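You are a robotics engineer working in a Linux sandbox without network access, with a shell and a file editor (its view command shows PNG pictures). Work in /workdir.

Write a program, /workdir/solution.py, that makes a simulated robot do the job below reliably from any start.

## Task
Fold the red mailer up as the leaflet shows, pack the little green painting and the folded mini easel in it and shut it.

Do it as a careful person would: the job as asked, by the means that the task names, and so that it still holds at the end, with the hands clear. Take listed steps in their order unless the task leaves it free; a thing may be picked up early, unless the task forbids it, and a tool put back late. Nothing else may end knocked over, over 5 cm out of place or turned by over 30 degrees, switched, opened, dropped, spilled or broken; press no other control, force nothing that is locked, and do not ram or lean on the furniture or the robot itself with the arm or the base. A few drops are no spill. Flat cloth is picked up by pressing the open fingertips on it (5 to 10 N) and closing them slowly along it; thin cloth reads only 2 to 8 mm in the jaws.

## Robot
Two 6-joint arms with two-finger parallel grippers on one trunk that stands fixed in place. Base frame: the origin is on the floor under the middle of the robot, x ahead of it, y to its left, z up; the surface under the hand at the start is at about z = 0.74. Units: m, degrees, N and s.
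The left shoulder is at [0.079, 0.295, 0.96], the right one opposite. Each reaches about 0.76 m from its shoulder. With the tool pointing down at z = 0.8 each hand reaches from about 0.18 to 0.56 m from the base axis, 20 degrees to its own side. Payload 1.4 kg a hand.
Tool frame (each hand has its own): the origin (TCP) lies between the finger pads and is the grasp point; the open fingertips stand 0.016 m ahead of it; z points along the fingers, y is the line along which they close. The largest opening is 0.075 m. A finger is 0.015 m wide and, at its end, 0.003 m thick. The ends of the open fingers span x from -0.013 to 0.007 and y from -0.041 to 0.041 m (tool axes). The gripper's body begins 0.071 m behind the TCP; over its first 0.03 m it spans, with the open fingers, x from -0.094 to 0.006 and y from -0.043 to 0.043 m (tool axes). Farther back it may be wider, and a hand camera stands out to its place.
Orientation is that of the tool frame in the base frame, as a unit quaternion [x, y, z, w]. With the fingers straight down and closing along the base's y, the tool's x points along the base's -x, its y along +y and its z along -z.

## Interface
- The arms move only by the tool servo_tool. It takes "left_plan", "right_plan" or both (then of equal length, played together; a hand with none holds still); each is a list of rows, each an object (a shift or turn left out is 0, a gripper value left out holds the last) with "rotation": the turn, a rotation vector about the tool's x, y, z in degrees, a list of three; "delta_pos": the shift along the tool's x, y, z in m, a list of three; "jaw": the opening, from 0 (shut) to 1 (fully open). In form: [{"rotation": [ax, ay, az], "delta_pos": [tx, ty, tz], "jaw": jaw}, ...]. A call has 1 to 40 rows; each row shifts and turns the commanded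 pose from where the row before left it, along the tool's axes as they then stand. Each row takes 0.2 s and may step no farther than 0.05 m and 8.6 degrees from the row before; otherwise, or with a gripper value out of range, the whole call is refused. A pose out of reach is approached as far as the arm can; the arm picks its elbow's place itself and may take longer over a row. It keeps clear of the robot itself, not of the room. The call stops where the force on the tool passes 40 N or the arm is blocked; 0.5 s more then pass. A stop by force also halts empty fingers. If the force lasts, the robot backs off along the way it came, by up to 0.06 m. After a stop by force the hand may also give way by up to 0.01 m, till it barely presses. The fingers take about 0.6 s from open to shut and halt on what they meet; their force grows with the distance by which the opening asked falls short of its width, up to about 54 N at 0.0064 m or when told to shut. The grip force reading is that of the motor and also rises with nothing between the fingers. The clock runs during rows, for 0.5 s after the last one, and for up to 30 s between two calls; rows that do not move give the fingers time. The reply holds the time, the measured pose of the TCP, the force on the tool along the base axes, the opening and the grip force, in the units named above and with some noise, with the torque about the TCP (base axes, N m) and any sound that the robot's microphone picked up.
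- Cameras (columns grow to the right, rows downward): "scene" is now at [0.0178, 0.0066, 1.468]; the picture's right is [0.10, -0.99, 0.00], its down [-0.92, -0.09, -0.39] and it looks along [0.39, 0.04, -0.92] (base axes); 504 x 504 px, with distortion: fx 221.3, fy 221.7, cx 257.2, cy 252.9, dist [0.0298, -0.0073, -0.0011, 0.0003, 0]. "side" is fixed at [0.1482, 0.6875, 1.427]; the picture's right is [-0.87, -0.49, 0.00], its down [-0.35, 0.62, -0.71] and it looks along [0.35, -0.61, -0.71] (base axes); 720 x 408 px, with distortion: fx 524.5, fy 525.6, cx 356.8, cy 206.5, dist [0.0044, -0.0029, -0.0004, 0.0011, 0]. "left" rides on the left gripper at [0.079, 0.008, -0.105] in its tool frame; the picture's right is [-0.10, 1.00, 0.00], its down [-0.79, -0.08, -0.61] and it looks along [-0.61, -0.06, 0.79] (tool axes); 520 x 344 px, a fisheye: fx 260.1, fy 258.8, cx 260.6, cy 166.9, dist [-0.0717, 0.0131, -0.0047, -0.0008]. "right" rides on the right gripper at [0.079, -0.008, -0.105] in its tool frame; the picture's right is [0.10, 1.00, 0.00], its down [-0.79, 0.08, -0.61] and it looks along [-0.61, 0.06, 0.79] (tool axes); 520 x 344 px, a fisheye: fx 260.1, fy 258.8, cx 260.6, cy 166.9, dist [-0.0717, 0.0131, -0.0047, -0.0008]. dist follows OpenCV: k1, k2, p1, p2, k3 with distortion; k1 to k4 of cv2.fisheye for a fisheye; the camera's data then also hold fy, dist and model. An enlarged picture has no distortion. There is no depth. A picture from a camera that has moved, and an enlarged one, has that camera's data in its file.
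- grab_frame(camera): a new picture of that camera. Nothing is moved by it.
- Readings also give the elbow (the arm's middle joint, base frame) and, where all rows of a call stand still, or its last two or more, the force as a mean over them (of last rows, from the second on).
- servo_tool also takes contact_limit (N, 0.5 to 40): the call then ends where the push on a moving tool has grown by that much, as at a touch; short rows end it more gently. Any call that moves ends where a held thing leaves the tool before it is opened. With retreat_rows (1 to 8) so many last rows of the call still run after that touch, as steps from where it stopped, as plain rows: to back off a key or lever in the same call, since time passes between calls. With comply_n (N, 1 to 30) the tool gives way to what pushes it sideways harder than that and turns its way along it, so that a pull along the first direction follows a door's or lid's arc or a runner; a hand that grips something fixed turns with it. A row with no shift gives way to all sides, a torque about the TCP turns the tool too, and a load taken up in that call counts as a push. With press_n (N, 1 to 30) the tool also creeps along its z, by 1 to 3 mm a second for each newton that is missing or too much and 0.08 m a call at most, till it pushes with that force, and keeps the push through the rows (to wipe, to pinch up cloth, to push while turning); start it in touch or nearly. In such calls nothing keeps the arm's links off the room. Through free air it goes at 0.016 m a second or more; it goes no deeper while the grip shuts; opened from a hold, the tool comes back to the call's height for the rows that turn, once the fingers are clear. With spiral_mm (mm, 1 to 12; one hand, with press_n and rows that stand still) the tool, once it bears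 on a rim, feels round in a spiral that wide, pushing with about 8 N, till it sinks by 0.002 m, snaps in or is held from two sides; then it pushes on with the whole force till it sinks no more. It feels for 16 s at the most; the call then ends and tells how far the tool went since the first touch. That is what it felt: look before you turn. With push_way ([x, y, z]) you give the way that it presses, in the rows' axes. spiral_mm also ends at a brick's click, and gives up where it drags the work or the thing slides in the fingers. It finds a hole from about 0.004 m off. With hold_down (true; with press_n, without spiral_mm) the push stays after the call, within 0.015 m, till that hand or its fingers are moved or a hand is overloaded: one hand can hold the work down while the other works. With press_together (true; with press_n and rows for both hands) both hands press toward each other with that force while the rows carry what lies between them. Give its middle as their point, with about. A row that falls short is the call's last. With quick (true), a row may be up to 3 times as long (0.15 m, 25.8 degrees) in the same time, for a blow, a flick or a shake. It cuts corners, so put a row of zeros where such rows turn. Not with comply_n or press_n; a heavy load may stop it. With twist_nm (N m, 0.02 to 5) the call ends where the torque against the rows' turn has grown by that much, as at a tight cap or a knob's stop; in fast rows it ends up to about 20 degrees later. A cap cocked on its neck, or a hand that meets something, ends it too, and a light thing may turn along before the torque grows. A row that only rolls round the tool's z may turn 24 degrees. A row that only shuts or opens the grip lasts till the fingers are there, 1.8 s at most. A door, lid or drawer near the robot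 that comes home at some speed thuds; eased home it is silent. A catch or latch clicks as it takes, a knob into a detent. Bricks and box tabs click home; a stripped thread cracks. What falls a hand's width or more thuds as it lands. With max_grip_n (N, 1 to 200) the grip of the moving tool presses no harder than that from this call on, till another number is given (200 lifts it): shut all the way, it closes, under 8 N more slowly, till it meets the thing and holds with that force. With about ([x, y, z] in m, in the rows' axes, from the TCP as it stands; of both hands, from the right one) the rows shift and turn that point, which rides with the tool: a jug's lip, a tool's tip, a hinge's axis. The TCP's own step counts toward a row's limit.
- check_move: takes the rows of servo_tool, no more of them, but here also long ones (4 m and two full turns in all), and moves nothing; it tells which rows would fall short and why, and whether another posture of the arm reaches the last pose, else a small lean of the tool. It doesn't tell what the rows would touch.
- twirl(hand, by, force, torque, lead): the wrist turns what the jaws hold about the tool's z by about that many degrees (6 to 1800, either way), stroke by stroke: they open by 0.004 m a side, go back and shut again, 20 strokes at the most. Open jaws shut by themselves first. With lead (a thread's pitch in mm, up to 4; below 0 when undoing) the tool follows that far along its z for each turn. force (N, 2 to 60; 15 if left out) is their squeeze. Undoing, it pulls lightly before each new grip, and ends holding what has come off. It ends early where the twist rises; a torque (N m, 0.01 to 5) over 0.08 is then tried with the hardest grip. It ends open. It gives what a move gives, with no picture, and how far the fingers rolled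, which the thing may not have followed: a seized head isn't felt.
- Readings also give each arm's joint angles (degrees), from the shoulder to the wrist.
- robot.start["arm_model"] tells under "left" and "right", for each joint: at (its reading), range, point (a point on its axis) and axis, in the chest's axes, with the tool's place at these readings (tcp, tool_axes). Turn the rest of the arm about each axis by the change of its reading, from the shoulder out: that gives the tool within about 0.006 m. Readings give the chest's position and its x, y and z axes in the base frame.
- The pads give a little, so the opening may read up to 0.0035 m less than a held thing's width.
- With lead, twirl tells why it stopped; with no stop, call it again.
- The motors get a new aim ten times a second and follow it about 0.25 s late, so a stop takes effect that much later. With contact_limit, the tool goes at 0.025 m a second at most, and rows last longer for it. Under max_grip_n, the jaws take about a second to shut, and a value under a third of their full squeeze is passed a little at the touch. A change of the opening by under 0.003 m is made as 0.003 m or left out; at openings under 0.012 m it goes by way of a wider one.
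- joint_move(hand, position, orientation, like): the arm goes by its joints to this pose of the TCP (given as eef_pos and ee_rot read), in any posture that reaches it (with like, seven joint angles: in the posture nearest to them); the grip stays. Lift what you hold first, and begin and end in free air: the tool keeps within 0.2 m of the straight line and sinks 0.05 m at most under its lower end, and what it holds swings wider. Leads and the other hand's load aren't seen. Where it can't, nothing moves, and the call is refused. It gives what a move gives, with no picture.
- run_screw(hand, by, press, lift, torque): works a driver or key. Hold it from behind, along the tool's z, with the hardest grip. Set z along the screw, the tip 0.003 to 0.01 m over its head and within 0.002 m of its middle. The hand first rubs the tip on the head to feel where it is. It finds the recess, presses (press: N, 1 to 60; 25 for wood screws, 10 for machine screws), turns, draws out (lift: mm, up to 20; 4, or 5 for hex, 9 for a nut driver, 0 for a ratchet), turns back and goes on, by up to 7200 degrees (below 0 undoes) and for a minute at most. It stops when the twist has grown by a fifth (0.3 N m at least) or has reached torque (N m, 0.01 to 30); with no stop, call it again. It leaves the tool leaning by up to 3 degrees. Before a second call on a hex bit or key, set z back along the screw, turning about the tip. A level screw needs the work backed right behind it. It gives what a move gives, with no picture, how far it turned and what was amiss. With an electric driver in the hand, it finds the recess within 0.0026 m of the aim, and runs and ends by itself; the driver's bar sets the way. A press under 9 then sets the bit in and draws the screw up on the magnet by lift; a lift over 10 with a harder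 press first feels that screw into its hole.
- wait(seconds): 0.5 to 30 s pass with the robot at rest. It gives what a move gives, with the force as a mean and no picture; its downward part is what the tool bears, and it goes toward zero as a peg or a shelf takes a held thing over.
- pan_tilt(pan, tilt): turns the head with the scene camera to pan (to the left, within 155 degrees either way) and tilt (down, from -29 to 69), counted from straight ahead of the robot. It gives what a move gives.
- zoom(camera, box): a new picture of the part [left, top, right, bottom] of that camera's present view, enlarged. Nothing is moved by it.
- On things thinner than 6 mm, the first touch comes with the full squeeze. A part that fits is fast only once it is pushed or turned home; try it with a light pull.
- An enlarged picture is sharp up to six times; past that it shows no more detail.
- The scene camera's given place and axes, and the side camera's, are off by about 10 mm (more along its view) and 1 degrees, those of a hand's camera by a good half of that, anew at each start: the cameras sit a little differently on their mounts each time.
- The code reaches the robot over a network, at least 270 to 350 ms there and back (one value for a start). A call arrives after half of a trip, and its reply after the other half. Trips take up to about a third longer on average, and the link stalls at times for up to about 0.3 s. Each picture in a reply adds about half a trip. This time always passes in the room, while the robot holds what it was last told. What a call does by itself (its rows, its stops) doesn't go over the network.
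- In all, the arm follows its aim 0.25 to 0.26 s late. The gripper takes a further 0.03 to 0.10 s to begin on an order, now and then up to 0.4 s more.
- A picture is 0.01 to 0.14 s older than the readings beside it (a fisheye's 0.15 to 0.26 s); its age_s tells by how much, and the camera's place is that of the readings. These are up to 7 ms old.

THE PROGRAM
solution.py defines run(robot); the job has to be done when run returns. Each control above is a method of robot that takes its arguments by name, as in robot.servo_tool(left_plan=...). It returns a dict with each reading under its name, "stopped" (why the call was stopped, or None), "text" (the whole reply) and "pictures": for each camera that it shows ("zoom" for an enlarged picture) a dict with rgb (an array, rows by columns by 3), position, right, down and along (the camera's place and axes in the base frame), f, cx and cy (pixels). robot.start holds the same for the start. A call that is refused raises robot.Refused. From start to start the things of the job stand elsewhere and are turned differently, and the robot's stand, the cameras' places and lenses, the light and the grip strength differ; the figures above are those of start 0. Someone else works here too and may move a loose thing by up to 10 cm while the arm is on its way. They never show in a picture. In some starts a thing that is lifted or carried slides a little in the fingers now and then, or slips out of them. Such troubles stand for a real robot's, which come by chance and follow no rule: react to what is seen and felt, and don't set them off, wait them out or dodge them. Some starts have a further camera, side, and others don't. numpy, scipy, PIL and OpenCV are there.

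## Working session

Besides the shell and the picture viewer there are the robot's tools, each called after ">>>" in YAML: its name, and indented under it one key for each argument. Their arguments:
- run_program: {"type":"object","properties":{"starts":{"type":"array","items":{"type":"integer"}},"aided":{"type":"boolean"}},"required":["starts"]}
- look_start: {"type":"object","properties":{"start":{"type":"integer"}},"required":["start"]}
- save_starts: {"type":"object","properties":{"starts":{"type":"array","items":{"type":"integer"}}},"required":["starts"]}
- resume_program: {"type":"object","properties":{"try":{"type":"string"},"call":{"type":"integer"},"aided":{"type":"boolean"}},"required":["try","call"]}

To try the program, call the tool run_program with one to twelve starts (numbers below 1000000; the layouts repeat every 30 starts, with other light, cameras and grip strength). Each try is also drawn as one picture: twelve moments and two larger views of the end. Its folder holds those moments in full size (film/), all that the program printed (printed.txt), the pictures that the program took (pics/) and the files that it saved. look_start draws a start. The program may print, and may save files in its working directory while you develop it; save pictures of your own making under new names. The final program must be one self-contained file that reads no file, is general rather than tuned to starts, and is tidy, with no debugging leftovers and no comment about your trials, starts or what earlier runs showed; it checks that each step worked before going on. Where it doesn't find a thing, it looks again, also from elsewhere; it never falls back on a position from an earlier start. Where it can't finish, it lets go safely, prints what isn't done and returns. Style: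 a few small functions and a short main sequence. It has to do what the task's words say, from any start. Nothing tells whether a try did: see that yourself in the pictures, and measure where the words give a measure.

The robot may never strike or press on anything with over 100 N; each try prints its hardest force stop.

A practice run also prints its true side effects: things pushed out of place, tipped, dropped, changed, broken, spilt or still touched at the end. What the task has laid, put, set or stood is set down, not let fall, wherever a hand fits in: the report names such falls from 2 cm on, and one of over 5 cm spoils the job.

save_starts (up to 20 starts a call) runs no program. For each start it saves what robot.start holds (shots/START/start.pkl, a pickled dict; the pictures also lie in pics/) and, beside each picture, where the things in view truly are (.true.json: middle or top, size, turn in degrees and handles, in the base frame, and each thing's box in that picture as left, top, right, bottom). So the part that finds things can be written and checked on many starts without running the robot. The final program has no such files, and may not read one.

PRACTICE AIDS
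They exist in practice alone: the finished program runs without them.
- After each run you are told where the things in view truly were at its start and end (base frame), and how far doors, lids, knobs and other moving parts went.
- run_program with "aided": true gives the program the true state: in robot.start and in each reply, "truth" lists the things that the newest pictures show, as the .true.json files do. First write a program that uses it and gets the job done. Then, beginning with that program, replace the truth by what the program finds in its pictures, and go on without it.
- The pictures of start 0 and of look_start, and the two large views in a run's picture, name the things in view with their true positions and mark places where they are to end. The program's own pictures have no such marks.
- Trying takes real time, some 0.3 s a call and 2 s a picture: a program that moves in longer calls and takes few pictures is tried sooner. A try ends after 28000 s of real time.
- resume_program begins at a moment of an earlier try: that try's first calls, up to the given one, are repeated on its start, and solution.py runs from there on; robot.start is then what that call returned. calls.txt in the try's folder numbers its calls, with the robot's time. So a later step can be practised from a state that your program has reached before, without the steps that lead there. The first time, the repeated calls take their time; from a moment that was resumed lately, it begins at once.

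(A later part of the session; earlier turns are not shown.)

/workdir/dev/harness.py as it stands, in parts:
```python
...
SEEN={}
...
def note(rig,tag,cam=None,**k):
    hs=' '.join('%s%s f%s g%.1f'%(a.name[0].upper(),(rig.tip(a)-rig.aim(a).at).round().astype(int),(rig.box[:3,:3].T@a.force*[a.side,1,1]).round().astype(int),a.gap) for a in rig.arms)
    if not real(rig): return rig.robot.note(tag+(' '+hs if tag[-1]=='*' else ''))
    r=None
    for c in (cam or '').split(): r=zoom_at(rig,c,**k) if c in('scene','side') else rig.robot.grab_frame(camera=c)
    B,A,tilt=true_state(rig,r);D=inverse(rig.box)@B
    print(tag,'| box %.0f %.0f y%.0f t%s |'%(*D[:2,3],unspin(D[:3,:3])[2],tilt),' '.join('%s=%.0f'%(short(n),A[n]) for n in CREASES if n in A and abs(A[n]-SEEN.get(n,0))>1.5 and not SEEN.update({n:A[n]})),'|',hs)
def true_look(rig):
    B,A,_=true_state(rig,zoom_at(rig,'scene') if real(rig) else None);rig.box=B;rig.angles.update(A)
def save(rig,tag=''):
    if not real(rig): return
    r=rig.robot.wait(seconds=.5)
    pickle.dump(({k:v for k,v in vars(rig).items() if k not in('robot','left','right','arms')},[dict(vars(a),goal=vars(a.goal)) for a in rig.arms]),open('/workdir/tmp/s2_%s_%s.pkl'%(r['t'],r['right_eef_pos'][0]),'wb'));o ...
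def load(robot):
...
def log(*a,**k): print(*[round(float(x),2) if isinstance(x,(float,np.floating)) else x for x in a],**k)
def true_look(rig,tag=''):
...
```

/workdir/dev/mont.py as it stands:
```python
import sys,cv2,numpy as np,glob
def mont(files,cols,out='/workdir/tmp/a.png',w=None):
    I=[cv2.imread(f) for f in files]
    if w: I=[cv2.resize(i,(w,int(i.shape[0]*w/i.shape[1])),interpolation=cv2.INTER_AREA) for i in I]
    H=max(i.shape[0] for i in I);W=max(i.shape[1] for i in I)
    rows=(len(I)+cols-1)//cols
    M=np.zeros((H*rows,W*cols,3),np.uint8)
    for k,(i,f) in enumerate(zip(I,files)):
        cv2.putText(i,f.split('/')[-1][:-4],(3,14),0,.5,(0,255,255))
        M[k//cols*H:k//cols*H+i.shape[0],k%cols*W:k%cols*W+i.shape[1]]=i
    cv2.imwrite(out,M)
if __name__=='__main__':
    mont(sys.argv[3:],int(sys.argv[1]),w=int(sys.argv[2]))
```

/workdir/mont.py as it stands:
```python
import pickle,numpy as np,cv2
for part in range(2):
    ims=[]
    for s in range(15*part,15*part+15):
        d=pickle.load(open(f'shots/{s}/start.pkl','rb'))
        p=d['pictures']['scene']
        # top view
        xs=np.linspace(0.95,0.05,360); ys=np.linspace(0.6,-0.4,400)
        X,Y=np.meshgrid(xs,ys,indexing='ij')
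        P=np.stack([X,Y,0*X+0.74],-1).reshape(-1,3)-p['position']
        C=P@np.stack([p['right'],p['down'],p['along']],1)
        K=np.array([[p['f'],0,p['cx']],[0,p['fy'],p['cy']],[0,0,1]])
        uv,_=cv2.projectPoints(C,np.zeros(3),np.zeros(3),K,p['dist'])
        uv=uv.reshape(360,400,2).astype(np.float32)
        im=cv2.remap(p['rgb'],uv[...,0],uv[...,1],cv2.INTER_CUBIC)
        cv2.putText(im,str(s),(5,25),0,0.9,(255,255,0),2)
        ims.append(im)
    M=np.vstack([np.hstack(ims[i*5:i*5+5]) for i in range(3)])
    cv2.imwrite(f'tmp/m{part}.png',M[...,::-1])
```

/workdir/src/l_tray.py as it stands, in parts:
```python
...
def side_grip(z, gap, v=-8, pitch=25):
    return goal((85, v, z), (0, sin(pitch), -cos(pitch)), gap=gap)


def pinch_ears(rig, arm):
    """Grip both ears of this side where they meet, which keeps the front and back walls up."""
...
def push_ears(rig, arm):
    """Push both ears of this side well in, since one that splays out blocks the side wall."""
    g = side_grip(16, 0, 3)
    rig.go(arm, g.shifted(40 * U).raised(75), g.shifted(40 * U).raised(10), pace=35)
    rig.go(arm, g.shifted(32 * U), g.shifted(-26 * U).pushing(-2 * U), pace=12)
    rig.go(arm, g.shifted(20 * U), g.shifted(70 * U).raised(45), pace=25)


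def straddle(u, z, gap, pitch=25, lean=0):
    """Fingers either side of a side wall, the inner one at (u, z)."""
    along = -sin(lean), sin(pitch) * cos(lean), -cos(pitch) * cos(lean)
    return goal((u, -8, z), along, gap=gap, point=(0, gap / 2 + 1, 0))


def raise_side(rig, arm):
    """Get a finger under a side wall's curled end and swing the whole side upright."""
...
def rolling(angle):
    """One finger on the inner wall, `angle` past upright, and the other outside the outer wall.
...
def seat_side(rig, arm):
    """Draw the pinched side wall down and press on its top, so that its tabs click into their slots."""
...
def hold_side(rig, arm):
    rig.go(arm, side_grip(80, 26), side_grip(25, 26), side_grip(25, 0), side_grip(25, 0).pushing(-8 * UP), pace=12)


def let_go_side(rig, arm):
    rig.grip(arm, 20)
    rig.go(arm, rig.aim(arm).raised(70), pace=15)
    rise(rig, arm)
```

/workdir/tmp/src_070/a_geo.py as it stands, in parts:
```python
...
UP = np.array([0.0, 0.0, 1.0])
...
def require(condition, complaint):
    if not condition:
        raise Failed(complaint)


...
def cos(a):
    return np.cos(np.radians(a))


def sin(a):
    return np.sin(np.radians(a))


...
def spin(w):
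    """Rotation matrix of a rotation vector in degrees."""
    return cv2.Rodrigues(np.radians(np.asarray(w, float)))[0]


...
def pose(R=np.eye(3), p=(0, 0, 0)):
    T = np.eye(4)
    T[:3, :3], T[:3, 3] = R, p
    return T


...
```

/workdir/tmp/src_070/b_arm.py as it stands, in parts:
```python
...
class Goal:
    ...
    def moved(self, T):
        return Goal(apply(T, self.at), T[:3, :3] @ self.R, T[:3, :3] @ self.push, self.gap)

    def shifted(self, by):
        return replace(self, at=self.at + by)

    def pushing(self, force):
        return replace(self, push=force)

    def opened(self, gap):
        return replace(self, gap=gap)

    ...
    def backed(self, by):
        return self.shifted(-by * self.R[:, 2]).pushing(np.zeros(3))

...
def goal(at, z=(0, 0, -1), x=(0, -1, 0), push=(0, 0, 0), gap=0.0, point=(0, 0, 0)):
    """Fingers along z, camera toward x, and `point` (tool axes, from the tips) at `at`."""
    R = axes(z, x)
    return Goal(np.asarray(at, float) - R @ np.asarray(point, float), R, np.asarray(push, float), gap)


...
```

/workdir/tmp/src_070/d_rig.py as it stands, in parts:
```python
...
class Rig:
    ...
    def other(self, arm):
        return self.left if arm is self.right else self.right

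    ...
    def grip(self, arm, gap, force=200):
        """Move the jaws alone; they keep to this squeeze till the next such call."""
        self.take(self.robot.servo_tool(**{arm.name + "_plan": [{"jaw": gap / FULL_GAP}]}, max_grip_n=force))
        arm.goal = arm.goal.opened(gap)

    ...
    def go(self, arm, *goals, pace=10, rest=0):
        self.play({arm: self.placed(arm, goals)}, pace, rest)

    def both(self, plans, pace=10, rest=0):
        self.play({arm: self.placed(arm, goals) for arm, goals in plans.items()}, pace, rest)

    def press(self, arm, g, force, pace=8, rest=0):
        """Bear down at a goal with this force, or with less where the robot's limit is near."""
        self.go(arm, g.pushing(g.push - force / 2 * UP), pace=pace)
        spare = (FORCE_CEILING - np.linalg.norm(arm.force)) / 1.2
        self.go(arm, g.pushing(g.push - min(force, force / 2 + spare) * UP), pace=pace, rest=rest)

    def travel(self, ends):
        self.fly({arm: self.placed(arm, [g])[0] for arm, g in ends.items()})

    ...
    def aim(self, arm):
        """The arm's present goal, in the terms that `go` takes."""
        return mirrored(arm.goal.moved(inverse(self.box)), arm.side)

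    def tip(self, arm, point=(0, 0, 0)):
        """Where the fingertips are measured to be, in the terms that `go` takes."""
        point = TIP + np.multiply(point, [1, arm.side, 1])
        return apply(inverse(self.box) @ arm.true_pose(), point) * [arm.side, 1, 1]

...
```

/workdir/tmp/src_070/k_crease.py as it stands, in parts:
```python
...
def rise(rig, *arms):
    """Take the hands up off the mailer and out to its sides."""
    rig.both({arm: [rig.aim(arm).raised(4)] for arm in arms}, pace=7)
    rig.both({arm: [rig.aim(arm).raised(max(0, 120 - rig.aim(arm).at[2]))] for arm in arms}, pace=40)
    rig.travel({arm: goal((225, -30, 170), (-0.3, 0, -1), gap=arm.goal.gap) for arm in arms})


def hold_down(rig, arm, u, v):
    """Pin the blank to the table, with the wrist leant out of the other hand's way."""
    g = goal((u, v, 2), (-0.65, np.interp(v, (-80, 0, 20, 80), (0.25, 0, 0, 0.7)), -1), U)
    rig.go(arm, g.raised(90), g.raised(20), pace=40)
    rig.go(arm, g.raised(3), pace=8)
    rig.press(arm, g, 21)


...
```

>>> resume_program:
  try: "070_start5"
  call: 275
  aided: true

```text
start 5: the program ran to its end; ended at 711 s after 45 calls; force stops 0; side effects: mailer right front ear is still touched; mailer right back ear is still touched; picture: runs/076_start5/film.png
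truly, at the start (base frame, m): red mailer middle [0.384, 0.215, 0.741], turned -75.0 degrees; little green painting middle [0.294, -0.011, 0.748], turned -44.0 degrees; red mailer inside top [0.388, 0.216, 0.743], turned -75.0 degrees; folded mini easel middle [0.467, -0.094, 0.749], turned -11.0 degrees; red mailer front wall middle [0.302, 0.192, 0.741], turned to 0.0 degrees (shut 90.0, open 0.0); red mailer left front ear middle [0.274, 0.299, 0.741], turned to -0.0 degrees (shut 90.0, open 0.0); red mailer left outer wall middle [0.353, 0.329, 0.741], turned to -0.0 degrees (shut 90.0, open 0.0); red mailer right front ear middle [0.332, 0.087, 0.741], turned to -0.0 degrees (shut 90.0, open 0.0); red mailer left wall top middle [0.344, 0.361, 0.741], turned to 0.0 degrees (shut 90.0, open 0.0); red mailer back wall middle [0.468, 0.238, 0.741], turned to -0.0 degrees (shut 90.0, open 0.0); red mailer right outer wall middle [0.416, 0.101, 0.741], turned to -0.0 degrees (shut 90.0, open 0.0); red mailer left back ear middle [0.437, 0.344, 0.741], turned to 0.0 degrees (shut 90.0, open 0.0); red mailer left inner wall middle [0.336, 0.392, 0.741], turned to 0.0 degrees (shut 90.0, open 0.0); red mailer right wall top middle [0.424, 0.07, 0.741], turned to 0.0 degrees (shut 90.0, open 0.0); red mailer right back ear middle [0.495, 0.132, 0.741], turned to 0.0 degrees (shut 90.0, open 0.0); poured clock face middle [0.565, -0.585, 0.788], turned -90.0 degrees
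truly, at the end (base frame, m): red mailer middle [0.421, 0.008, 0.741], turned -89.0 degrees; little green painting middle [0.41, -0.409, 0.748], turned -108.0 degrees; red mailer inside top [0.425, 0.008, 0.743], turned -89.0 degrees; folded mini easel middle [0.402, -0.32, 0.749], turned -94.0 degrees; red mailer right back ear middle [0.454, -0.076, 0.769], turned to 90.5 degrees (shut 90.0, open 0.0); red mailer right front ear middle [0.391, -0.077, 0.77], turned to 90.6 degrees (shut 90.0, open 0.0); red mailer left inner wall middle [0.419, 0.108, 0.806], turned to 68.0 degrees (shut 90.0, open 0.0); red mailer right outer wall middle [0.424, -0.11, 0.742], turned to 0.8 degrees (shut 90.0, open 0.0); red mailer left wall top middle [0.419, 0.134, 0.791], turned to 37.2 degrees (shut 90.0, open 0.0); red mailer left front ear middle [0.387, 0.092, 0.77], turned to 90.6 degrees (shut 90.0, open 0.0); red mailer right wall top middle [0.424, -0.143, 0.742], turned to 1.6 degrees (shut 90.0, open 0.0); red mailer left outer wall middle [0.419, 0.115, 0.764], turned to 50.6 degrees (shut 90.0, open 0.0); red mailer left lid wing middle [0.475, 0.108, 0.856], turned to -1.5 degrees (shut 90.0, open 0.0); red mailer left back ear middle [0.45, 0.094, 0.769], turned to 89.4 degrees (shut 90.0, open 0.0); red mailer right inner wall middle [0.425, -0.174, 0.749], turned to 10.9 degrees (shut 90.0, open 0.0); red mailer back wall middle [0.477, 0.009, 0.771], turned to 91.6 degrees (shut 90.0, open 0.0)
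truly, parts that move: red mailer front wall turns from 90 (shut) to 0 (open) degrees: 0 at the start, 0 to 88.7 on the way, 88.3 at the end; red mailer left front ear turns from 90 (shut) to 0 (open) degrees: -0 at the start, -0 to 131.7 on the way, 90.6 at the end; red mailer left outer wall turns from 90 (shut) to 0 (open) degrees: -0 at the start, -0 to 90.5 on the way, 50.6 at the end; red mailer right front ear turns from 90 (shut) to 0 (open) degrees: -0 at the start, -0 to 90.7 on the way, 90.6 at the end; red mailer left wall top turns from 90 (shut) to 0 (open) degrees: 0 at the start, 0 to 68.3 on the way, 37.2 at the end; red mailer back wall turns from 90 (shut) to 0 (open) degrees: -0 at the start, -0 to 92 on the way, 91.6 at the end; red mailer right outer wall turns from 90 (shut) to 0 (open) degrees: -0 at the start, -0 to 0.8 on the way, 0.8 at the end; red mailer left back ear turns from 90 (shut) to 0 (open) degrees: 0 at the start, 0 to 126.2 on the way, 89.4 at the end
up | box -5 5 y0 t0 | back=92 rfe=89 rbe=89 rt=2 ri=11 lfe=91 lbe=91 lw=-4 lo=87 lt=6 li=15 | R[ 1  0 -2] f[ 1 -1 13] g2.0 L[-3 -5 -1] f[1 2 0] g54.6
30 | box -5 5 y0 t0 | lo=90 lt=16 li=23 | R[-2 -1 -2] f[ 3 -2 19] g2.0 L[-6 -4  0] f[ 9 -2  4] g54.1
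45 | box -5 5 y0 t0 | lt=23 li=26 | R[-2 -1 -2] f[ 5 -3 15] g2.0 L[-4 -4 -1] f[ 8 -4  6] g54.2
60 | box -5 5 y0 t0 | lt=33 | R[-2 -1 -2] f[ 1 -1 20] g2.0 L[-2 -5 -1] f[ 6 -2  7] g54.2
75 | box -5 5 y0 t0 | lt=46 li=28 | R[-1 -1 -2] f[ 1 -2 19] g2.0 L[ 0 -5 -1] f[ 7 -3 13] g54.2
90 | box -4 5 y0 t0 | lt=62 | R[-1 -2 -3] f[ 1 -1 19] g2.0 L[ 1 -5  0] f[ 7 -3 17] g54.4
105 | box -4 5 y0 t0 | lw=-1 lt=68 li=37 | R[ 1 -1 -3] f[ 0  0 20] g2.0 L[ 1 -5  1] f[ 7 -5 22] g54.6
120 | box -4 5 y0 t0 | front=88 li=50 | R[ 1 -2 -2] f[ 0  0 19] g2.0 L[-5 -1  1] f[-1 -2  4] g46.9
150 | box -4 5 y0 t0 | li=86 | R[ 1 -1 -2] f[ 1 -1 19] g2.0 L[-1 -1  0] f[ 0 -2  2] g35.5
pinch | box -5 5 y1 t0 | lt=65 li=115 | R[ 1 -2 -2] f[ 0  0 18] g2.0 L[-1 -1 -2] f[-3  3 -5] g8.3
seat | box -5 4 y1 t0 | lo=51 lt=37 li=68 | R[ 1 -1 -3] f[-2 -2 18] g2.0 L[-1  0  1] f[-1  0 -2] g3.1
FAILED no click
```

```bash
cd /workdir; ls runs/076_start5/pics/*left.png | tail -11 | tr '\n' ' '; python3 dev/mont.py 3 520 $(ls runs/076_start5/pics/*left.png | tail -7 | head -6); grep -l click runs/0[3-6]*/printed.txt | tail -8; grep -B4 -A3 click $(grep -l click runs/0[3-6]*/printed.txt | tail -2) | cut -d- -f2- | cut -c1-260 | head -40
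```

```text
runs/076_start5/pics/338_left.png runs/076_start5/pics/340_left.png runs/076_start5/pics/342_left.png runs/076_start5/pics/344_left.png runs/076_start5/pics/346_left.png runs/076_start5/pics/348_left.png runs/076_start5/pics/350_left.png runs/076_start5/pics/352_left.png runs/076_start5/pics/354_left.png runs/076_start5/pics/356_left.png runs/076_start5/pics/368_left.png runs/044_start14/printed.txt
runs/045_start14/printed.txt
runs/046_start14/printed.txt
runs/047_start14/printed.txt
light | box 0 0 y0 t0 | front=83 back=83 rfe=90 rbe=90 ro=90 rt=76 ri=105 lfe=90 lbe=90 lo=90 lt=72 li=108 | R[1 2 2] f[ 1 -2 15] g9.3 L[-1  3  3] f[ 0 -1  8] g9.1
down | box 0 0 y0 t0 | front=83 back=83 rfe=90 rbe=90 ro=90 rt=78 ri=102 lfe=90 lbe=90 lo=90 lt=72 li=108 | R[ 2  2 -1] f[ 1 -2 15] g9.3 L[-1  3  3] f[0 0 6] g9.1
runs/046_start14/printed.txt:clicks 0
light | box 4 -2 y-1 t0 | front=83 back=83 rfe=90 rbe=90 ro=90 rt=80 ri=100 lfe=90 lbe=90 lo=90 lt=71 li=109 | R[ 4 -3 -6] f[0 3 5] g9.1 L[-4  3  3] f[ 0 -2  4] g9.2
runs/046_start14/printed.txt:   >> heard: click, click
down | box 4 -2 y-1 t0 | front=84 back=84 rfe=90 rbe=90 ro=90 rt=80 ri=100 lfe=90 lbe=90 lo=90 lt=71 li=109 | R[ 4 -4 -1] f[ 2 -1 19] g9.1 L[-4  3  3] f[ 0 -1  3] g9.2
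runs/046_start14/printed.txt:clicks 2
SAVED seat 448.5
light | box 0 0 y0 t0 | front=86 back=86 rfe=90 rbe=90 ro=90 rt=80 ri=100 lfe=90 lbe=90 lo=90 lt=75 li=105 | R[ 4 -3 -2] f[ 2 -3 18] g9.1 L[ 0  1 -3] f[-1 -1  7] g9.3
down | box 0 0 y0 t0 | front=86 back=86 rfe=90 rbe=90 ro=90 rt=80 ri=100 lfe=90 lbe=90 lo=90 lt=76 li=105 | R[ 4 -3 -2] f[ 2 -2 18] g9.1 L[-1  0 -2] f[ 0  1 10] g9.6
runs/046_start14/printed.txt:clicks 0
light | box -4 -2 y2 t0 | front=86 back=86 rfe=90 rbe=90 ro=90 rt=80 ri=100 lfe=90 lbe=90 lo=90 lt=76 li=104 | R[ 1 -2 -2] f[ 2 -2 13] g9.2 L[ 1 -4 -7] f[0 2 0] g9.2
down | box -4 -2 y2 t0 | front=86 back=86 rfe=90 rbe=90 ro=90 rt=80 ri=100 lfe=90 lbe=90 lo=90 lt=76 li=104 | R[ 1 -2 -2] f[ 1  0 13] g9.2 L[ 2 -5 -3] f[ 2 -4 12] g9.2
runs/046_start14/printed.txt:clicks 0
light | box -6 -2 y2 t0 | front=86 back=86 rfe=90 rbe=90 ro=90 rt=80 ri=100 lfe=90 lbe=90 lo=90 lt=76 li=105 | R[ 0 -2 -2] f[ 1 -1 12] g9.2 L[ 2 -5 -7] f[0 0 1] g9.3
down | box -6 -2 y2 t0 | front=86 back=86 rfe=90 rbe=90 ro=90 rt=80 ri=100 lfe=90 lbe=90 lo=90 lt=76 li=105 | R[ 0 -2 -2] f[ 0  0 10] g9.2 L[ 3 -5 -4] f[ 3 -3 17] g9.5
runs/046_start14/printed.txt:clicks 0
light | box -7 -2 y2 t0 | front=86 back=86 rfe=90 rbe=90 ro=90 rt=80 ri=100 lfe=90 lbe=90 lo=90 lt=76 li=104 | R[-1 -2 -3] f[-1 -1 10] g9.2 L[ 3 -5 -8] f[1 0 1] g9.0
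down | box -7 -2 y2 t0 | front=86 back=86 rfe=90 rbe=90 ro=90 rt=80 ri=100 lfe=90 lbe=90 lo=90 lt=76 li=104 | R[-1 -2 -3] f[0 1 9] g9.2 L[ 3 -5 -4] f[ 1 -2 17] g9.0
runs/046_start14/printed.txt:clicks 0
runs/046_start14/printed.txt:FAILED no click
-
runs/047_start14/printed.txt:   >> heard: click, click
down | box 0 0 y0 t0 | front=89 back=91 rfe=90 rbe=90 ro=90 rt=82 ri=98 lfe=96 lbe=91 lw=-2 lt=3 | R[ 1 -1 -4] f[ 0  0 10] g9.5 L[ 4  2 -6] f[-1  1 17] g62.1
open | box 0 0 y0 t0 | front=89 back=91 rfe=90 rbe=90 ro=90 rt=81 ri=98 lfe=96 lbe=91 lw=-2 lt=3 | R[ 0  0 -1] f[-1  0  0] g24.3 L[ 4  2 -6] f[-1  2 17] g62.1
above | box 0 0 y0 t0 | back=91 rfe=90 rbe=90 ro=90 rt=81 ri=98 lfe=96 lbe=91 lw=-2 lt=3 | R[-1  1  3] f[0 1 0] g4.7 L[ 4  2 -6] f[-1  0 17] g62.0
pressed | box 0 0 y0 t0 | back=91 rfe=90 rbe=90 ro=90 rt=94 ri=87 lfe=96 lbe=91 lw=-2 lt=3 | R[ 4 -6 -5] f[ 2 -2 25] g4.5 L[ 4  2 -6] f[-1  2 18] g62.0
off | box 0 0 y0 t0 | back=91 rfe=90 rbe=90 ro=90 rt=92 ri=87 lfe=96 lbe=91 lw=-2 lt=3 | R[-1  0  0] f[-1  0 -1] g4.7 L[ 4  2 -6] f[ 0  1 19] g62.0
runs/047_start14/printed.txt:clicks 2
SAVED seat 416.5
held | box 0 0 y0 t0 | front=89 back=91 rfe=90 rbe=90 ro=90 rt=92 ri=88 lfe=96 lbe=91 lt=3 | R[ 0 -3 -2] f[ 2 -4  7] g8.7 L[ 4  2 -6] f[-1  3 15] g62.0
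SAVED hold_side 423.5
-
open | box 0 0 y0 t0 | front=89 rfe=90 rbe=90 ro=90 rt=93 ri=88 lfe=90 lbe=90 lo=90 lt=81 li=98 | R[ 2 -3 -3] f[ 1 -1  8] g8.6 L[-1  2 -1] f[ 0 -1 -1] g24.2
above | box -1 -0 y0 t0 | front=89 rfe=90 rbe=90 ro=90 rt=93 ri=88 lfe=90 lbe=90 lo=90 lt=81 li=98 | R[ 2 -3 -2] f[0 0 8] g8.6 L[0 3 1] f[-2  2 -1] g4.4
pressed | box -1 -0 y0 t0 | front=89 rfe=90 rbe=90 ro=90 rt=93 ri=88 lfe=90 lbe=90 lo=90 lt=94 li=86 | R[ 2 -3 -3] f[0 0 7] g8.6 L[ 2 -6 -6] f[ 1 -2 26] g4.3
off | box -1 -0 y0 t0 | front=89 rfe=90 rbe=90 ro=90 rt=93 ri=88 lfe=90 lbe=90 lo=90 lt=93 li=87 | R[ 2 -3 -3] f[ 2 -2  9] g8.6 L[-3  3  1] f[ 0  0 -1] g4.4
runs/047_start14/printed.txt:clicks 2
SAVED seat 477.9
SAVED rise 483.2
```

View /workdir/tmp/a.png

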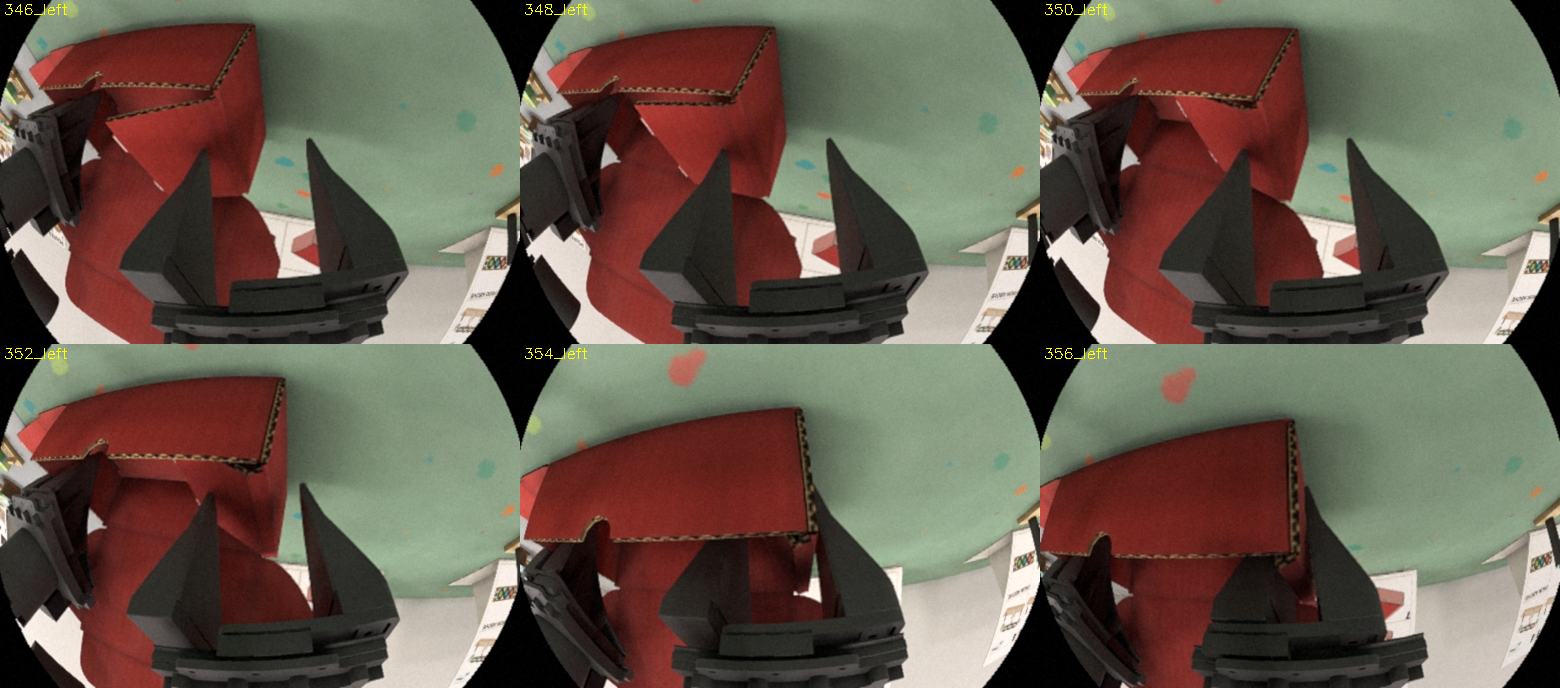

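```bash
cd /workdir; sed -i 's/abs(A\[n\]-SEEN.get(n,0))>1.5/abs(A[n]-SEEN.get(n,0))>(.6 if n in("front","back") else 1.5)/' dev/harness.py; cat > dev/e12.py <<'E'
def run(robot):
    rig=load(robot);L,R=rig.left,rig.right
    try:
        for f,*a in [(pinch_ears,R),(rise,L),(push_ears,L)]: f(rig,*a)
        hold=rig.aim(R);hold_down(rig,L,20,10);note(rig,'held','left');z0=rig.tip(R)[2]
        rig.grip(R,0,25)
        for F in (0,4,8,12,16):
            rig.go(R,hold.pushing(F*UP),pace=5);note(rig,'F%d dz%.1f'%(F,rig.tip(R)[2]-z0),'right')
            if SEEN.get('back',92)<89.5: break
        rig.grip(R,0);rig.go(R,hold.pushing(-4*UP));note(rig,'regrip','right')
        rise(rig,L);raise_side(rig,L)
        note(rig,'up','left')
        for a in (60,75,90,105,150):
            g=rolling(a);rig.both({L:[rolling(a-30),rolling(a-15)]*(a in(60,150))+[g],R:[hold.pushing(-8*UP+.5*g.push*U)]});note(rig,str(a),'left')
        rig.go(L,straddle(64, 10, 26), straddle(74, 16, 16), straddle(79.5, 20, 9), rest=4);note(rig,'near','left')
        rig.go(L,side_grip(20,0),rest=2);note(rig,'pinch','left')
        seat_side(rig,L);note(rig,'seat','left')
        require('click' in rig.heard,'no click')
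        for f,*a in [(hold_side,L),(let_go_side,R),(push_ears,R),(raise_side,R),(roll_side,R),(seat_side,R),(rise,R),(let_go_side,L)]:
            f(rig,*a);note(rig,f.__name__,'right');save(rig,f.__name__)
    except Failed as e: print('FAILED',e)
E
./mk2 dev/e12.py
```

```text
(no output)
```

>>> resume_program:
  try: "070_start5"
  call: 275
  aided: true

```text
start 5: the program ran to its end; ended at 691 s after 32 calls; force stops 0; side effects: mailer right front ear is still touched; mailer right back ear is still touched; picture: runs/077_start5/film.png
truly, at the start (base frame, m): red mailer middle [0.384, 0.215, 0.741], turned -75.0 degrees; little green painting middle [0.294, -0.011, 0.748], turned -44.0 degrees; red mailer inside top [0.388, 0.216, 0.743], turned -75.0 degrees; folded mini easel middle [0.467, -0.094, 0.749], turned -11.0 degrees; red mailer front wall middle [0.302, 0.192, 0.741], turned to 0.0 degrees (shut 90.0, open 0.0); red mailer left front ear middle [0.274, 0.299, 0.741], turned to -0.0 degrees (shut 90.0, open 0.0); red mailer left outer wall middle [0.353, 0.329, 0.741], turned to -0.0 degrees (shut 90.0, open 0.0); red mailer right front ear middle [0.332, 0.087, 0.741], turned to -0.0 degrees (shut 90.0, open 0.0); red mailer left wall top middle [0.344, 0.361, 0.741], turned to 0.0 degrees (shut 90.0, open 0.0); red mailer back wall middle [0.468, 0.238, 0.741], turned to -0.0 degrees (shut 90.0, open 0.0); red mailer right outer wall middle [0.416, 0.101, 0.741], turned to -0.0 degrees (shut 90.0, open 0.0); red mailer left back ear middle [0.437, 0.344, 0.741], turned to 0.0 degrees (shut 90.0, open 0.0); red mailer left inner wall middle [0.336, 0.392, 0.741], turned to 0.0 degrees (shut 90.0, open 0.0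); red mailer right wall top middle [0.424, 0.07, 0.741], turned to 0.0 degrees (shut 90.0, open 0.0); red mailer right back ear middle [0.495, 0.132, 0.741], turned to 0.0 degrees (shut 90.0, open 0.0); poured clock face middle [0.565, -0.585, 0.788], turned -90.0 degrees
truly, at the end (base frame, m): red mailer middle [0.428, 0.008, 0.742], turned -91.0 degrees; little green painting middle [0.41, -0.409, 0.748], turned -108.0 degrees; red mailer inside top [0.432, 0.008, 0.744], turned -91.0 degrees; folded mini easel middle [0.402, -0.32, 0.749], turned -94.0 degrees; red mailer right back ear middle [0.457, -0.077, 0.77], turned to 88.8 degrees (shut 90.0, open 0.0); red mailer right front ear middle [0.392, -0.077, 0.772], turned to 88.6 degrees (shut 90.0, open 0.0); red mailer right outer wall middle [0.426, -0.11, 0.742], turned to 0.4 degrees (shut 90.0, open 0.0); red mailer right wall top middle [0.426, -0.142, 0.743], turned to 1.6 degrees (shut 90.0, open 0.0); red mailer lid middle [0.48, 0.008, 0.857], turned to -1.1 degrees (shut 90.0, open 0.0); red mailer left lid wing middle [0.482, 0.106, 0.857], turned to -1.3 degrees (shut 90.0, open 0.0); red mailer left front ear middle [0.395, 0.094, 0.772], turned to 90.6 degrees (shut 90.0, open 0.0); red mailer left back ear middle [0.459, 0.094, 0.77], turned to 88.3 degrees (shut 90.0, open 0.0); red mailer right inner wall middle [0.425, -0.174, 0.749], turned to 10.9 degrees (shut 90.0, open 0.0); red mailer back wall middle [0.483, 0.008, 0.772], turned to 92.1 degrees (shut 90.0, open 0.0); red mailer front wall middle [0.368, 0.009, 0.771], turned to 84.8 degrees (shut 90.0, open 0.0); red mailer right lid wing middle [0.478, -0.091, 0.857], turned to 0.1 degrees (shut 90.0, open 0.0)
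truly, parts that move: red mailer front wall turns from 90 (shut) to 0 (open) degrees: 0 at the start, 0 to 88.8 on the way, 84.8 at the end; red mailer left front ear turns from 90 (shut) to 0 (open) degrees: -0 at the start, -0 to 135.2 on the way, 90.6 at the end; red mailer left outer wall turns from 90 (shut) to 0 (open) degrees: -0 at the start, -0 to 0.6 on the way, 0.4 at the end; red mailer right front ear turns from 90 (shut) to 0 (open) degrees: -0 at the start, -0 to 90.5 on the way, 88.6 at the end; red mailer left wall top turns from 90 (shut) to 0 (open) degrees: 0 at the start, 0 to 2.1 on the way, 2.1 at the end; red mailer back wall turns from 90 (shut) to 0 (open) degrees: -0 at the start, -0 to 92.3 on the way, 92.1 at the end; red mailer right outer wall turns from 90 (shut) to 0 (open) degrees: -0 at the start, -0 to 0.4 on the way, 0.4 at the end; red mailer left back ear turns from 90 (shut) to 0 (open) degrees: 0 at the start, 0 to 123.7 on the way, 88.3 at the end
   >> left hand out of reach, approached as far as the arm can: row 16 (row 16: the arm would meet the other arm; short by 0.009 m and 5.0 degrees)
held | box -6 7 y-1 t0 | front=89 back=92 rfe=88 rbe=89 rt=2 ri=11 lfe=91 lbe=88 | R[ 0  1 -1] f[ 0 -2 13] g2.0 L[ 35 -23  49] f[1 0 0] g0.0
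F0 dz2.2 | box -6 7 y-1 t0 |  | R[0 2 1] f[-1  1  5] g2.6 L[ 35 -23  48] f[ 1 -2  0] g0.0
F4 dz3.6 | box -6 7 y0 t0 |  | R[-1  3  2] f[-1  0 -1] g2.6 L[ 35 -23  48] f[ 1 -1  1] g0.0
F8 dz4.6 | box -7 8 y1 t1 | front=88 back=92 rfe=90 | R[-2  5  3] f[ 0  0 -1] g2.4 L[ 35 -23  48] f[ 0 -1  0] g0.0
F12 dz7.2 | box -7 11 y0 t2 | front=87 | R[-3  9  6] f[ 2  0 -1] g2.4 L[ 35 -23  48] f[ 0 -1  0] g0.0
F16 dz9.1 | box -7 13 y0 t3 | front=86 back=90 rbe=90 | R[-3 10  8] f[ 2 -1 -3] g2.4 L[ 34 -22  48] f[ 1 -1  0] g0.0
regrip | box -6 11 y-1 t1 | front=85 back=92 | R[-1  6  2] f[0 2 4] g2.0 L[ 35 -22  48] f[ 0 -1  0] g0.0
   >> left hand out of reach, approached as far as the arm can: row 1 (row 1: the arm would meet the other arm; short by 0.018 m and 0.0 degrees)
FAILED a hand cannot get where it should
```

```bash
cd /workdir; cat > dev/e12.py <<'E'
def run(robot):
    rig=load(robot);L,R=rig.left,rig.right
    def side(A,first):
        O=rig.other(A);c=A.name;push_ears(rig,A);raise_side(rig,A);hold=rig.aim(O)
        for a in (60,90,105,150):
            g=rolling(a);rig.both({A:[rolling(a-30)]*(a in(60,150))+[rolling(a-15),g],O:[hold.pushing(-15*UP+.5*g.push*U)]})
            if a>80: note(rig,str(a),c)
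        rig.go(A,straddle(64, 10, 26), straddle(74, 18, 16), straddle(79.5, 26, 9), side_grip(26,0).pushing(-12*UP),rest=2);note(rig,'pinch',c)
        let_go_side(rig,O);note(rig,'free',c);rig.heard=''
        rig.grip(A,0,7);note(rig,'light',c)
        if first:
            rig.go(A,side_grip(20,0).pushing(-14*UP),pace=3);note(rig,'drag',c)
        z=rig.tip(A)[2];log('z',z);rig.go(A,side_grip(z,0).pushing(-5*UP));rig.grip(A,0)
        g=side_grip(z,0)
        for lean in (8,16,24):
            if 'click' in rig.heard: break
            rig.go(A,g.moved(pose(p=(85,0,45))@pose(spin(-V*lean))@pose(p=(-85,0,-45))).pushing(-20*UP),pace=7);note(rig,'lean%d'%lean,c)
        rig.grip(A,24);rig.go(A,rig.aim(A).backed(3),side_grip(75,24));note(rig,'open',c)
        require('click' in rig.heard,'no click')
        rig.go(A, side_grip(75, 4), pace=15, rest=1)
        rig.go(A, side_grip(65, 4), pace=6)
        rig.press(A, side_grip(64, 4), 25, pace=6, rest=2);note(rig,'pressed',c)
        rig.go(A, side_grip(65, 4), side_grip(80, 4), pace=15)
    try:
        pinch_ears(rig,R);rise(rig,L);side(L,1);hold_side(rig,L);true_look(rig);side(R,0)
    except Failed as e: print('FAILED',e)
E
./mk2 dev/e12.py
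```

```text
(no output)
```

>>> resume_program:
  try: "070_start5"
  call: 275
  aided: true

```text
start 5: the program ran to its end; ended at 712 s after 44 calls; force stops 1, the hardest at 40 N; side effects: mailer front is still touched; mailer left side is still touched; mailer left inner is still touched; picture: runs/078_start5/film.png
truly, at the start (base frame, m): red mailer middle [0.384, 0.215, 0.741], turned -75.0 degrees; little green painting middle [0.294, -0.011, 0.748], turned -44.0 degrees; red mailer inside top [0.388, 0.216, 0.743], turned -75.0 degrees; folded mini easel middle [0.467, -0.094, 0.749], turned -11.0 degrees; red mailer front wall middle [0.302, 0.192, 0.741], turned to 0.0 degrees (shut 90.0, open 0.0); red mailer left front ear middle [0.274, 0.299, 0.741], turned to -0.0 degrees (shut 90.0, open 0.0); red mailer left outer wall middle [0.353, 0.329, 0.741], turned to -0.0 degrees (shut 90.0, open 0.0); red mailer right front ear middle [0.332, 0.087, 0.741], turned to -0.0 degrees (shut 90.0, open 0.0); red mailer left wall top middle [0.344, 0.361, 0.741], turned to 0.0 degrees (shut 90.0, open 0.0); red mailer back wall middle [0.468, 0.238, 0.741], turned to -0.0 degrees (shut 90.0, open 0.0); red mailer right outer wall middle [0.416, 0.101, 0.741], turned to -0.0 degrees (shut 90.0, open 0.0); red mailer left back ear middle [0.437, 0.344, 0.741], turned to 0.0 degrees (shut 90.0, open 0.0); red mailer left inner wall middle [0.336, 0.392, 0.741], turned to 0.0 degrees (shut 90.0, open 0.0); red mailer right wall top middle [0.424, 0.07, 0.741], turned to 0.0 degrees (shut 90.0, open 0.0); red mailer right back ear middle [0.495, 0.132, 0.741], turned to 0.0 degrees (shut 90.0, open 0.0); poured clock face middle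 [0.565, -0.585, 0.788], turned -90.0 degrees
truly, at the end (base frame, m): red mailer middle [0.413, -0.003, 0.788], turned -96.0 degrees; little green painting middle [0.41, -0.409, 0.748], turned -108.0 degrees; red mailer inside top [0.417, -0.004, 0.788], turned -96.0 degrees; folded mini easel middle [0.402, -0.32, 0.749], turned -94.0 degrees; red mailer left front ear middle [0.398, 0.077, 0.843], turned to 89.4 degrees (shut 90.0, open 0.0); red mailer left outer wall middle [0.432, 0.079, 0.828], turned to 89.3 degrees (shut 90.0, open 0.0); red mailer left inner wall middle [0.432, 0.064, 0.831], turned to 106.4 degrees (shut 90.0, open 0.0); red mailer left wall top middle [0.442, 0.071, 0.857], turned to 56.9 degrees (shut 90.0, open 0.0); red mailer left back ear middle [0.466, 0.074, 0.817], turned to 89.4 degrees (shut 90.0, open 0.0); red mailer front wall middle [0.366, -0.006, 0.837], turned to 80.5 degrees (shut 90.0, open 0.0); red mailer back wall middle [0.48, -0.011, 0.793], turned to 80.6 degrees (shut 90.0, open 0.0); red mailer left lid wing middle [0.533, 0.072, 0.879], turned to -1.0 degrees (shut 90.0, open 0.0); red mailer lid middle [0.523, -0.025, 0.865], turned to -1.1 degrees (shut 90.0, open 0.0); red mailer right inner wall middle [0.398, -0.184, 0.77], turned to 10.7 degrees (shut 90.0, open 0.0); red mailer right front ear middle [0.382, -0.092, 0.819], turned to 86.9 degrees (shut 90.0, open 0.0); red mailer right lid wing middle [0.514, -0.122, 0.852], turned to 0.1 degrees (shut 90.0, open 0.0)
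truly, parts that move: red mailer front wall turns from 90 (shut) to 0 (open) degrees: 0 at the start, 0 to 88.7 on the way, 80.5 at the end; red mailer left front ear turns from 90 (shut) to 0 (open) degrees: -0 at the start, -0 to 132.2 on the way, 89.4 at the end; red mailer left outer wall turns from 90 (shut) to 0 (open) degrees: -0 at the start, -0 to 90.5 on the way, 89.3 at the end; red mailer right front ear turns from 90 (shut) to 0 (open) degrees: -0 at the start, -0 to 90.6 on the way, 86.9 at the end; red mailer left wall top turns from 90 (shut) to 0 (open) degrees: 0 at the start, 0 to 73.7 on the way, 56.9 at the end; red mailer back wall turns from 90 (shut) to 0 (open) degrees: -0 at the start, -0 to 92 on the way, 80.6 at the end; red mailer right outer wall turns from 90 (shut) to 0 (open) degrees: -0 at the start, -0 to 2.1 on the way, 1.2 at the end; red mailer left back ear turns from 90 (shut) to 0 (open) degrees: 0 at the start, 0 to 126.2 on the way, 89.4 at the end
90 | box -5 5 y0 t0 | back=92 rfe=90 rbe=90 rt=2 ri=11 lfe=91 lbe=91 lw=-2 lo=90 lt=66 li=28 | R[-1 -1 -2] f[ 1  0 14] g2.0 L[ 1 -6 -1] f[ 6 -3 15] g54.6
105 | box -5 5 y0 t0 | lt=69 li=38 | R[-1 -1 -2] f[ 0  1 18] g2.0 L[ 1 -5  0] f[ 8 -4 22] g54.6
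150 | box -5 5 y0 t0 | front=88 lt=67 li=85 | R[ 1 -1 -2] f[ 0 -1 18] g2.0 L[-2  0  1] f[ 2 -2  3] g35.5
pinch | box -9 4 y1 t2 | ro=2 li=114 | R[-3 -1 -2] f[ 1 -3 15] g2.0 L[ 3 -4 -7] f[-5  4 -1] g8.5
free | box -10 -7 y0 t2 | back=91 rfe=87 rbe=87 | R[1 3 1] f[ 0 -3 -1] g20.1 L[  5 -14  -8] f[-1  2  0] g8.3
light | box -11 -8 y0 t2 | front=82 back=82 | R[ 0 -1  2] f[ 0 -3 -1] g20.1 L[  6 -15  -9] f[ 0  1 -1] g9.0
drag | box -11 -8 y0 t0 |  | R[-1 -1  2] f[ 1 -2  0] g20.1 L[  5 -16  -9] f[1 0 9] g9.2
z 11.5
lean8 | box -1 -4 y-1 t0 | lt=69 li=111 | R[-1 -1  2] f[ 0 -2  0] g20.1 L[ -9 -11  -4] f[ 8 -6 23] g9.2
lean16 | box 18 2 y0 t0 | lt=71 li=110 | R[-1 -1  2] f[-1 -1  0] g20.1 L[-31  -9  -7] f[10 -5 26] g10.0
lean24 | box 33 7 y1 t0 | lt=74 li=107 | R[-1 -1  2] f[ 0 -1  0] g20.1 L[-46  -8 -12] f[ 7  0 25] g12.6
open | box 6 -4 y-6 t23 | front=80 back=81 lt=57 | R[-1 -1  2] f[1 0 0] g20.1 L[-19   5   3] f[-2  3  0] g24.1
FAILED no click
```

```bash
cd /workdir; cat > dev/e12.py <<'E'
def run(robot):
    rig=load(robot);L,R=rig.left,rig.right
    def side(A,first):
        O=rig.other(A);c=A.name;push_ears(rig,A);raise_side(rig,A);hold=rig.aim(O);rig.heard=''
        for a in (60,90,105,150):
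            g=rolling(a);rig.both({A:[rolling(a-30)]*(a in(60,150))+[rolling(a-15),g],O:[hold.pushing(-12*UP+.5*g.push*U)]})
            if a>80: note(rig,str(a),c)
        rig.go(A,straddle(64, 10, 26), straddle(74, 16, 16), straddle(79.5, 22, 9),rest=2);note(rig,'near',c)
        rig.go(A,side_grip(22,0),rest=2);note(rig,'pinch',c)
        for grip,F in ((7,14),(12,24)):
            if 'click' in rig.heard: break
            rig.go(A, side_grip(22, 0).pushing(-F * UP));rig.grip(A, 0, grip);note(rig,'light',c)
            rig.go(A, side_grip(17, 0).pushing(-F * UP), pace=3);note(rig,'drag',c)
        rig.go(A,side_grip(20,0));rig.grip(A,24);rig.go(A,side_grip(75,24));note(rig,'open',c)
        require('click' in rig.heard,'no click')
        rig.go(A, side_grip(75, 4), pace=15, rest=1)
        rig.go(A, side_grip(65, 4), pace=6)
        rig.press(A, side_grip(64, 4), 25, pace=6, rest=2);note(rig,'pressed',c)
        rig.go(A, side_grip(65, 4), side_grip(80, 4), pace=15)
    def ear(p,gap): return goal((85,0,24),(0,sin(p),-cos(p)),gap=gap,point=(0,0,-15))
    try:
        g=ear(25,44);rig.travel({R: g.backed(70).shifted(4 * U)});rig.go(R, g.shifted(4 * U), pace=12);rig.go(R, g.opened(0), rest=3);rig.go(R, g.opened(0).pushing(-10 * UP))
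        rise(rig,L);note(rig,'p25','right')
        for p in (30,35,40):
            if SEEN.get('back',92)<90.3: break
            rig.go(R,ear(p,0).pushing(-10*UP));note(rig,'p%d'%p,'right')
        true_look(rig)
        side(L,1);hold_side(rig,L);let_go_side(rig,R);true_look(rig);side(R,0)
    except Failed as e: print('FAILED',e)
E
./mk2 dev/e12.py
```

```text
(no output)
```

>>> resume_program:
  try: "070_start5"
  call: 275
  aided: true

```text
start 5: the program ran to its end; ended at 709 s after 46 calls; force stops 0; side effects: mailer right front ear is still touched; mailer right back ear is still touched; mailer left inner is still touched; picture: runs/079_start5/film.png
truly, at the start (base frame, m): red mailer middle [0.384, 0.215, 0.741], turned -75.0 degrees; little green painting middle [0.294, -0.011, 0.748], turned -44.0 degrees; red mailer inside top [0.388, 0.216, 0.743], turned -75.0 degrees; folded mini easel middle [0.467, -0.094, 0.749], turned -11.0 degrees; red mailer front wall middle [0.302, 0.192, 0.741], turned to 0.0 degrees (shut 90.0, open 0.0); red mailer left front ear middle [0.274, 0.299, 0.741], turned to -0.0 degrees (shut 90.0, open 0.0); red mailer left outer wall middle [0.353, 0.329, 0.741], turned to -0.0 degrees (shut 90.0, open 0.0); red mailer right front ear middle [0.332, 0.087, 0.741], turned to -0.0 degrees (shut 90.0, open 0.0); red mailer left wall top middle [0.344, 0.361, 0.741], turned to 0.0 degrees (shut 90.0, open 0.0); red mailer back wall middle [0.468, 0.238, 0.741], turned to -0.0 degrees (shut 90.0, open 0.0); red mailer right outer wall middle [0.416, 0.101, 0.741], turned to -0.0 degrees (shut 90.0, open 0.0); red mailer left back ear middle [0.437, 0.344, 0.741], turned to 0.0 degrees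 (shut 90.0, open 0.0); red mailer left inner wall middle [0.336, 0.392, 0.741], turned to 0.0 degrees (shut 90.0, open 0.0); red mailer right wall top middle [0.424, 0.07, 0.741], turned to 0.0 degrees (shut 90.0, open 0.0); red mailer right back ear middle [0.495, 0.132, 0.741], turned to 0.0 degrees (shut 90.0, open 0.0); poured clock face middle [0.565, -0.585, 0.788], turned -90.0 degrees
truly, at the end (base frame, m): red mailer middle [0.421, 0.008, 0.742], turned -88.0 degrees; little green painting middle [0.41, -0.409, 0.748], turned -108.0 degrees; red mailer inside top [0.425, 0.008, 0.743], turned -88.0 degrees; folded mini easel middle [0.402, -0.32, 0.749], turned -94.0 degrees; red mailer left inner wall middle [0.418, 0.098, 0.806], turned to 69.5 degrees (shut 90.0, open 0.0); red mailer right front ear middle [0.392, -0.078, 0.769], turned to 89.4 degrees (shut 90.0, open 0.0); red mailer right back ear middle [0.454, -0.076, 0.769], turned to 89.4 degrees (shut 90.0, open 0.0); red mailer right outer wall middle [0.425, -0.11, 0.742], turned to 0.9 degrees (shut 90.0, open 0.0); red mailer left wall top middle [0.417, 0.127, 0.796], turned to 37.4 degrees (shut 90.0, open 0.0); red mailer left front ear middle [0.387, 0.092, 0.77], turned to 89.6 degrees (shut 90.0, open 0.0); red mailer left outer wall middle [0.417, 0.112, 0.767], turned to 58.7 degrees (shut 90.0, open 0.0); red mailer right wall top middle [0.426, -0.142, 0.742], turned to 1.6 degrees (shut 90.0, open 0.0); red mailer left lid wing middle [0.473, 0.109, 0.857], turned to -1.5 degrees (shut 90.0, open 0.0); red mailer left back ear middle [0.449, 0.094, 0.769], turned to 89.4 degrees (shut 90.0, open 0.0); red mailer right inner wall middle [0.427, -0.174, 0.749], turned to 10.9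 degrees (shut 90.0, open 0.0); red mailer front wall middle [0.364, 0.006, 0.771], turned to 90.5 degrees (shut 90.0, open 0.0)
truly, parts that move: red mailer front wall turns from 90 (shut) to 0 (open) degrees: 0 at the start, 0 to 91.2 on the way, 90.5 at the end; red mailer left front ear turns from 90 (shut) to 0 (open) degrees: -0 at the start, -0 to 131.7 on the way, 89.6 at the end; red mailer left outer wall turns from 90 (shut) to 0 (open) degrees: -0 at the start, -0 to 90.4 on the way, 58.7 at the end; red mailer right front ear turns from 90 (shut) to 0 (open) degrees: -0 at the start, -0 to 90.7 on the way, 89.4 at the end; red mailer left wall top turns from 90 (shut) to 0 (open) degrees: 0 at the start, 0 to 68.1 on the way, 37.4 at the end; red mailer back wall turns from 90 (shut) to 0 (open) degrees: -0 at the start, -0 to 92.4 on the way, 91.4 at the end; red mailer right outer wall turns from 90 (shut) to 0 (open) degrees: -0 at the start, -0 to 1.3 on the way, 0.9 at the end; red mailer left back ear turns from 90 (shut) to 0 (open) degrees: 0 at the start, 0 to 121.5 on the way, 89.4 at the end
p25 | box -5 5 y2 t0 | front=87 back=91 lid=-6 rfe=90 rbe=90 rt=2 ri=11 lfe=82 lbe=73 | R[ 1 -2 -2] f[ 1 -1 13] g2.0 L[-1  0  0] f[-1 -2 -1] g61.5
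p30 | box -4 5 y2 t0 | front=89 back=92 lid=-1 | R[ 0 -4 -3] f[-1  1 10] g2.2 L[ 0 -2  1] f[-1 -2 -1] g61.5
p35 | box -4 6 y2 t1 | front=90 | R[ 0 -4 -4] f[-1  1  9] g2.2 L[ 0 -2  1] f[ 0 -3  0] g61.5
p40 | box -4 6 y1 t1 | front=91 | R[ 1 -4 -4] f[-1  1  9] g2.2 L[ 0 -2  1] f[ 1 -1  0] g61.5
 | box 1 3 y-0 t1 | rfe=90 lfe=82 lbe=73 | g 2.2 61.5 f 16 19
90 | box -0 4 y0 t0 | lfe=91 lbe=91 lw=-5 lo=90 lt=46 li=32 | R[ 3 -4 -6] f[ 2 -1  9] g2.0 L[-2 -5  2] f[10 -5 20] g54.4
105 | box -0 4 y0 t0 | lw=-3 lt=68 li=34 | R[ 4 -4 -5] f[ 1 -2 11] g2.2 L[-2 -5  1] f[ 7 -3 20] g54.6
150 | box -0 4 y0 t0 | back=92 li=88 | R[ 5 -4 -5] f[ 1 -1 11] g2.0 L[-3  0  1] f[ 0 -1  3] g35.4
near | box -6 2 y2 t1 | li=113 | R[ 1 -4 -5] f[-1  0  7] g2.0 L[ 0 -3 -1] f[-4  3 -3] g9.0
pinch | box -6 2 y1 t1 | lt=65 li=115 | R[ 1 -4 -5] f[ 1 -1  8] g2.0 L[ 0 -3 -1] f[-1  1  0] g8.5
light | box -6 1 y2 t0 |  | R[ 2 -4 -5] f[-2  0  7] g2.0 L[ 1 -6 -5] f[-1  1  3] g9.0
drag | box -6 1 y2 t0 |  | R[ 2 -4 -5] f[ 0 -2  9] g2.0 L[ 0 -6 -6] f[ 0 -1  8] g9.4
light | box -6 0 y2 t0 |  | R[ 1 -4 -5] f[-1 -2  8] g2.0 L[  0 -10 -10] f[-1  3  1] g9.2
drag | box -6 0 y2 t0 |  | R[ 1 -4 -5] f[-1  0  7] g2.0 L[  0 -10  -8] f[-1  1 15] g9.4
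open | box -6 1 y2 t0 | lo=59 lt=37 li=70 | R[ 1 -4 -5] f[-2  1  6] g2.0 L[-2  0  1] f[ 1 -1 -1] g24.5
FAILED no click
```

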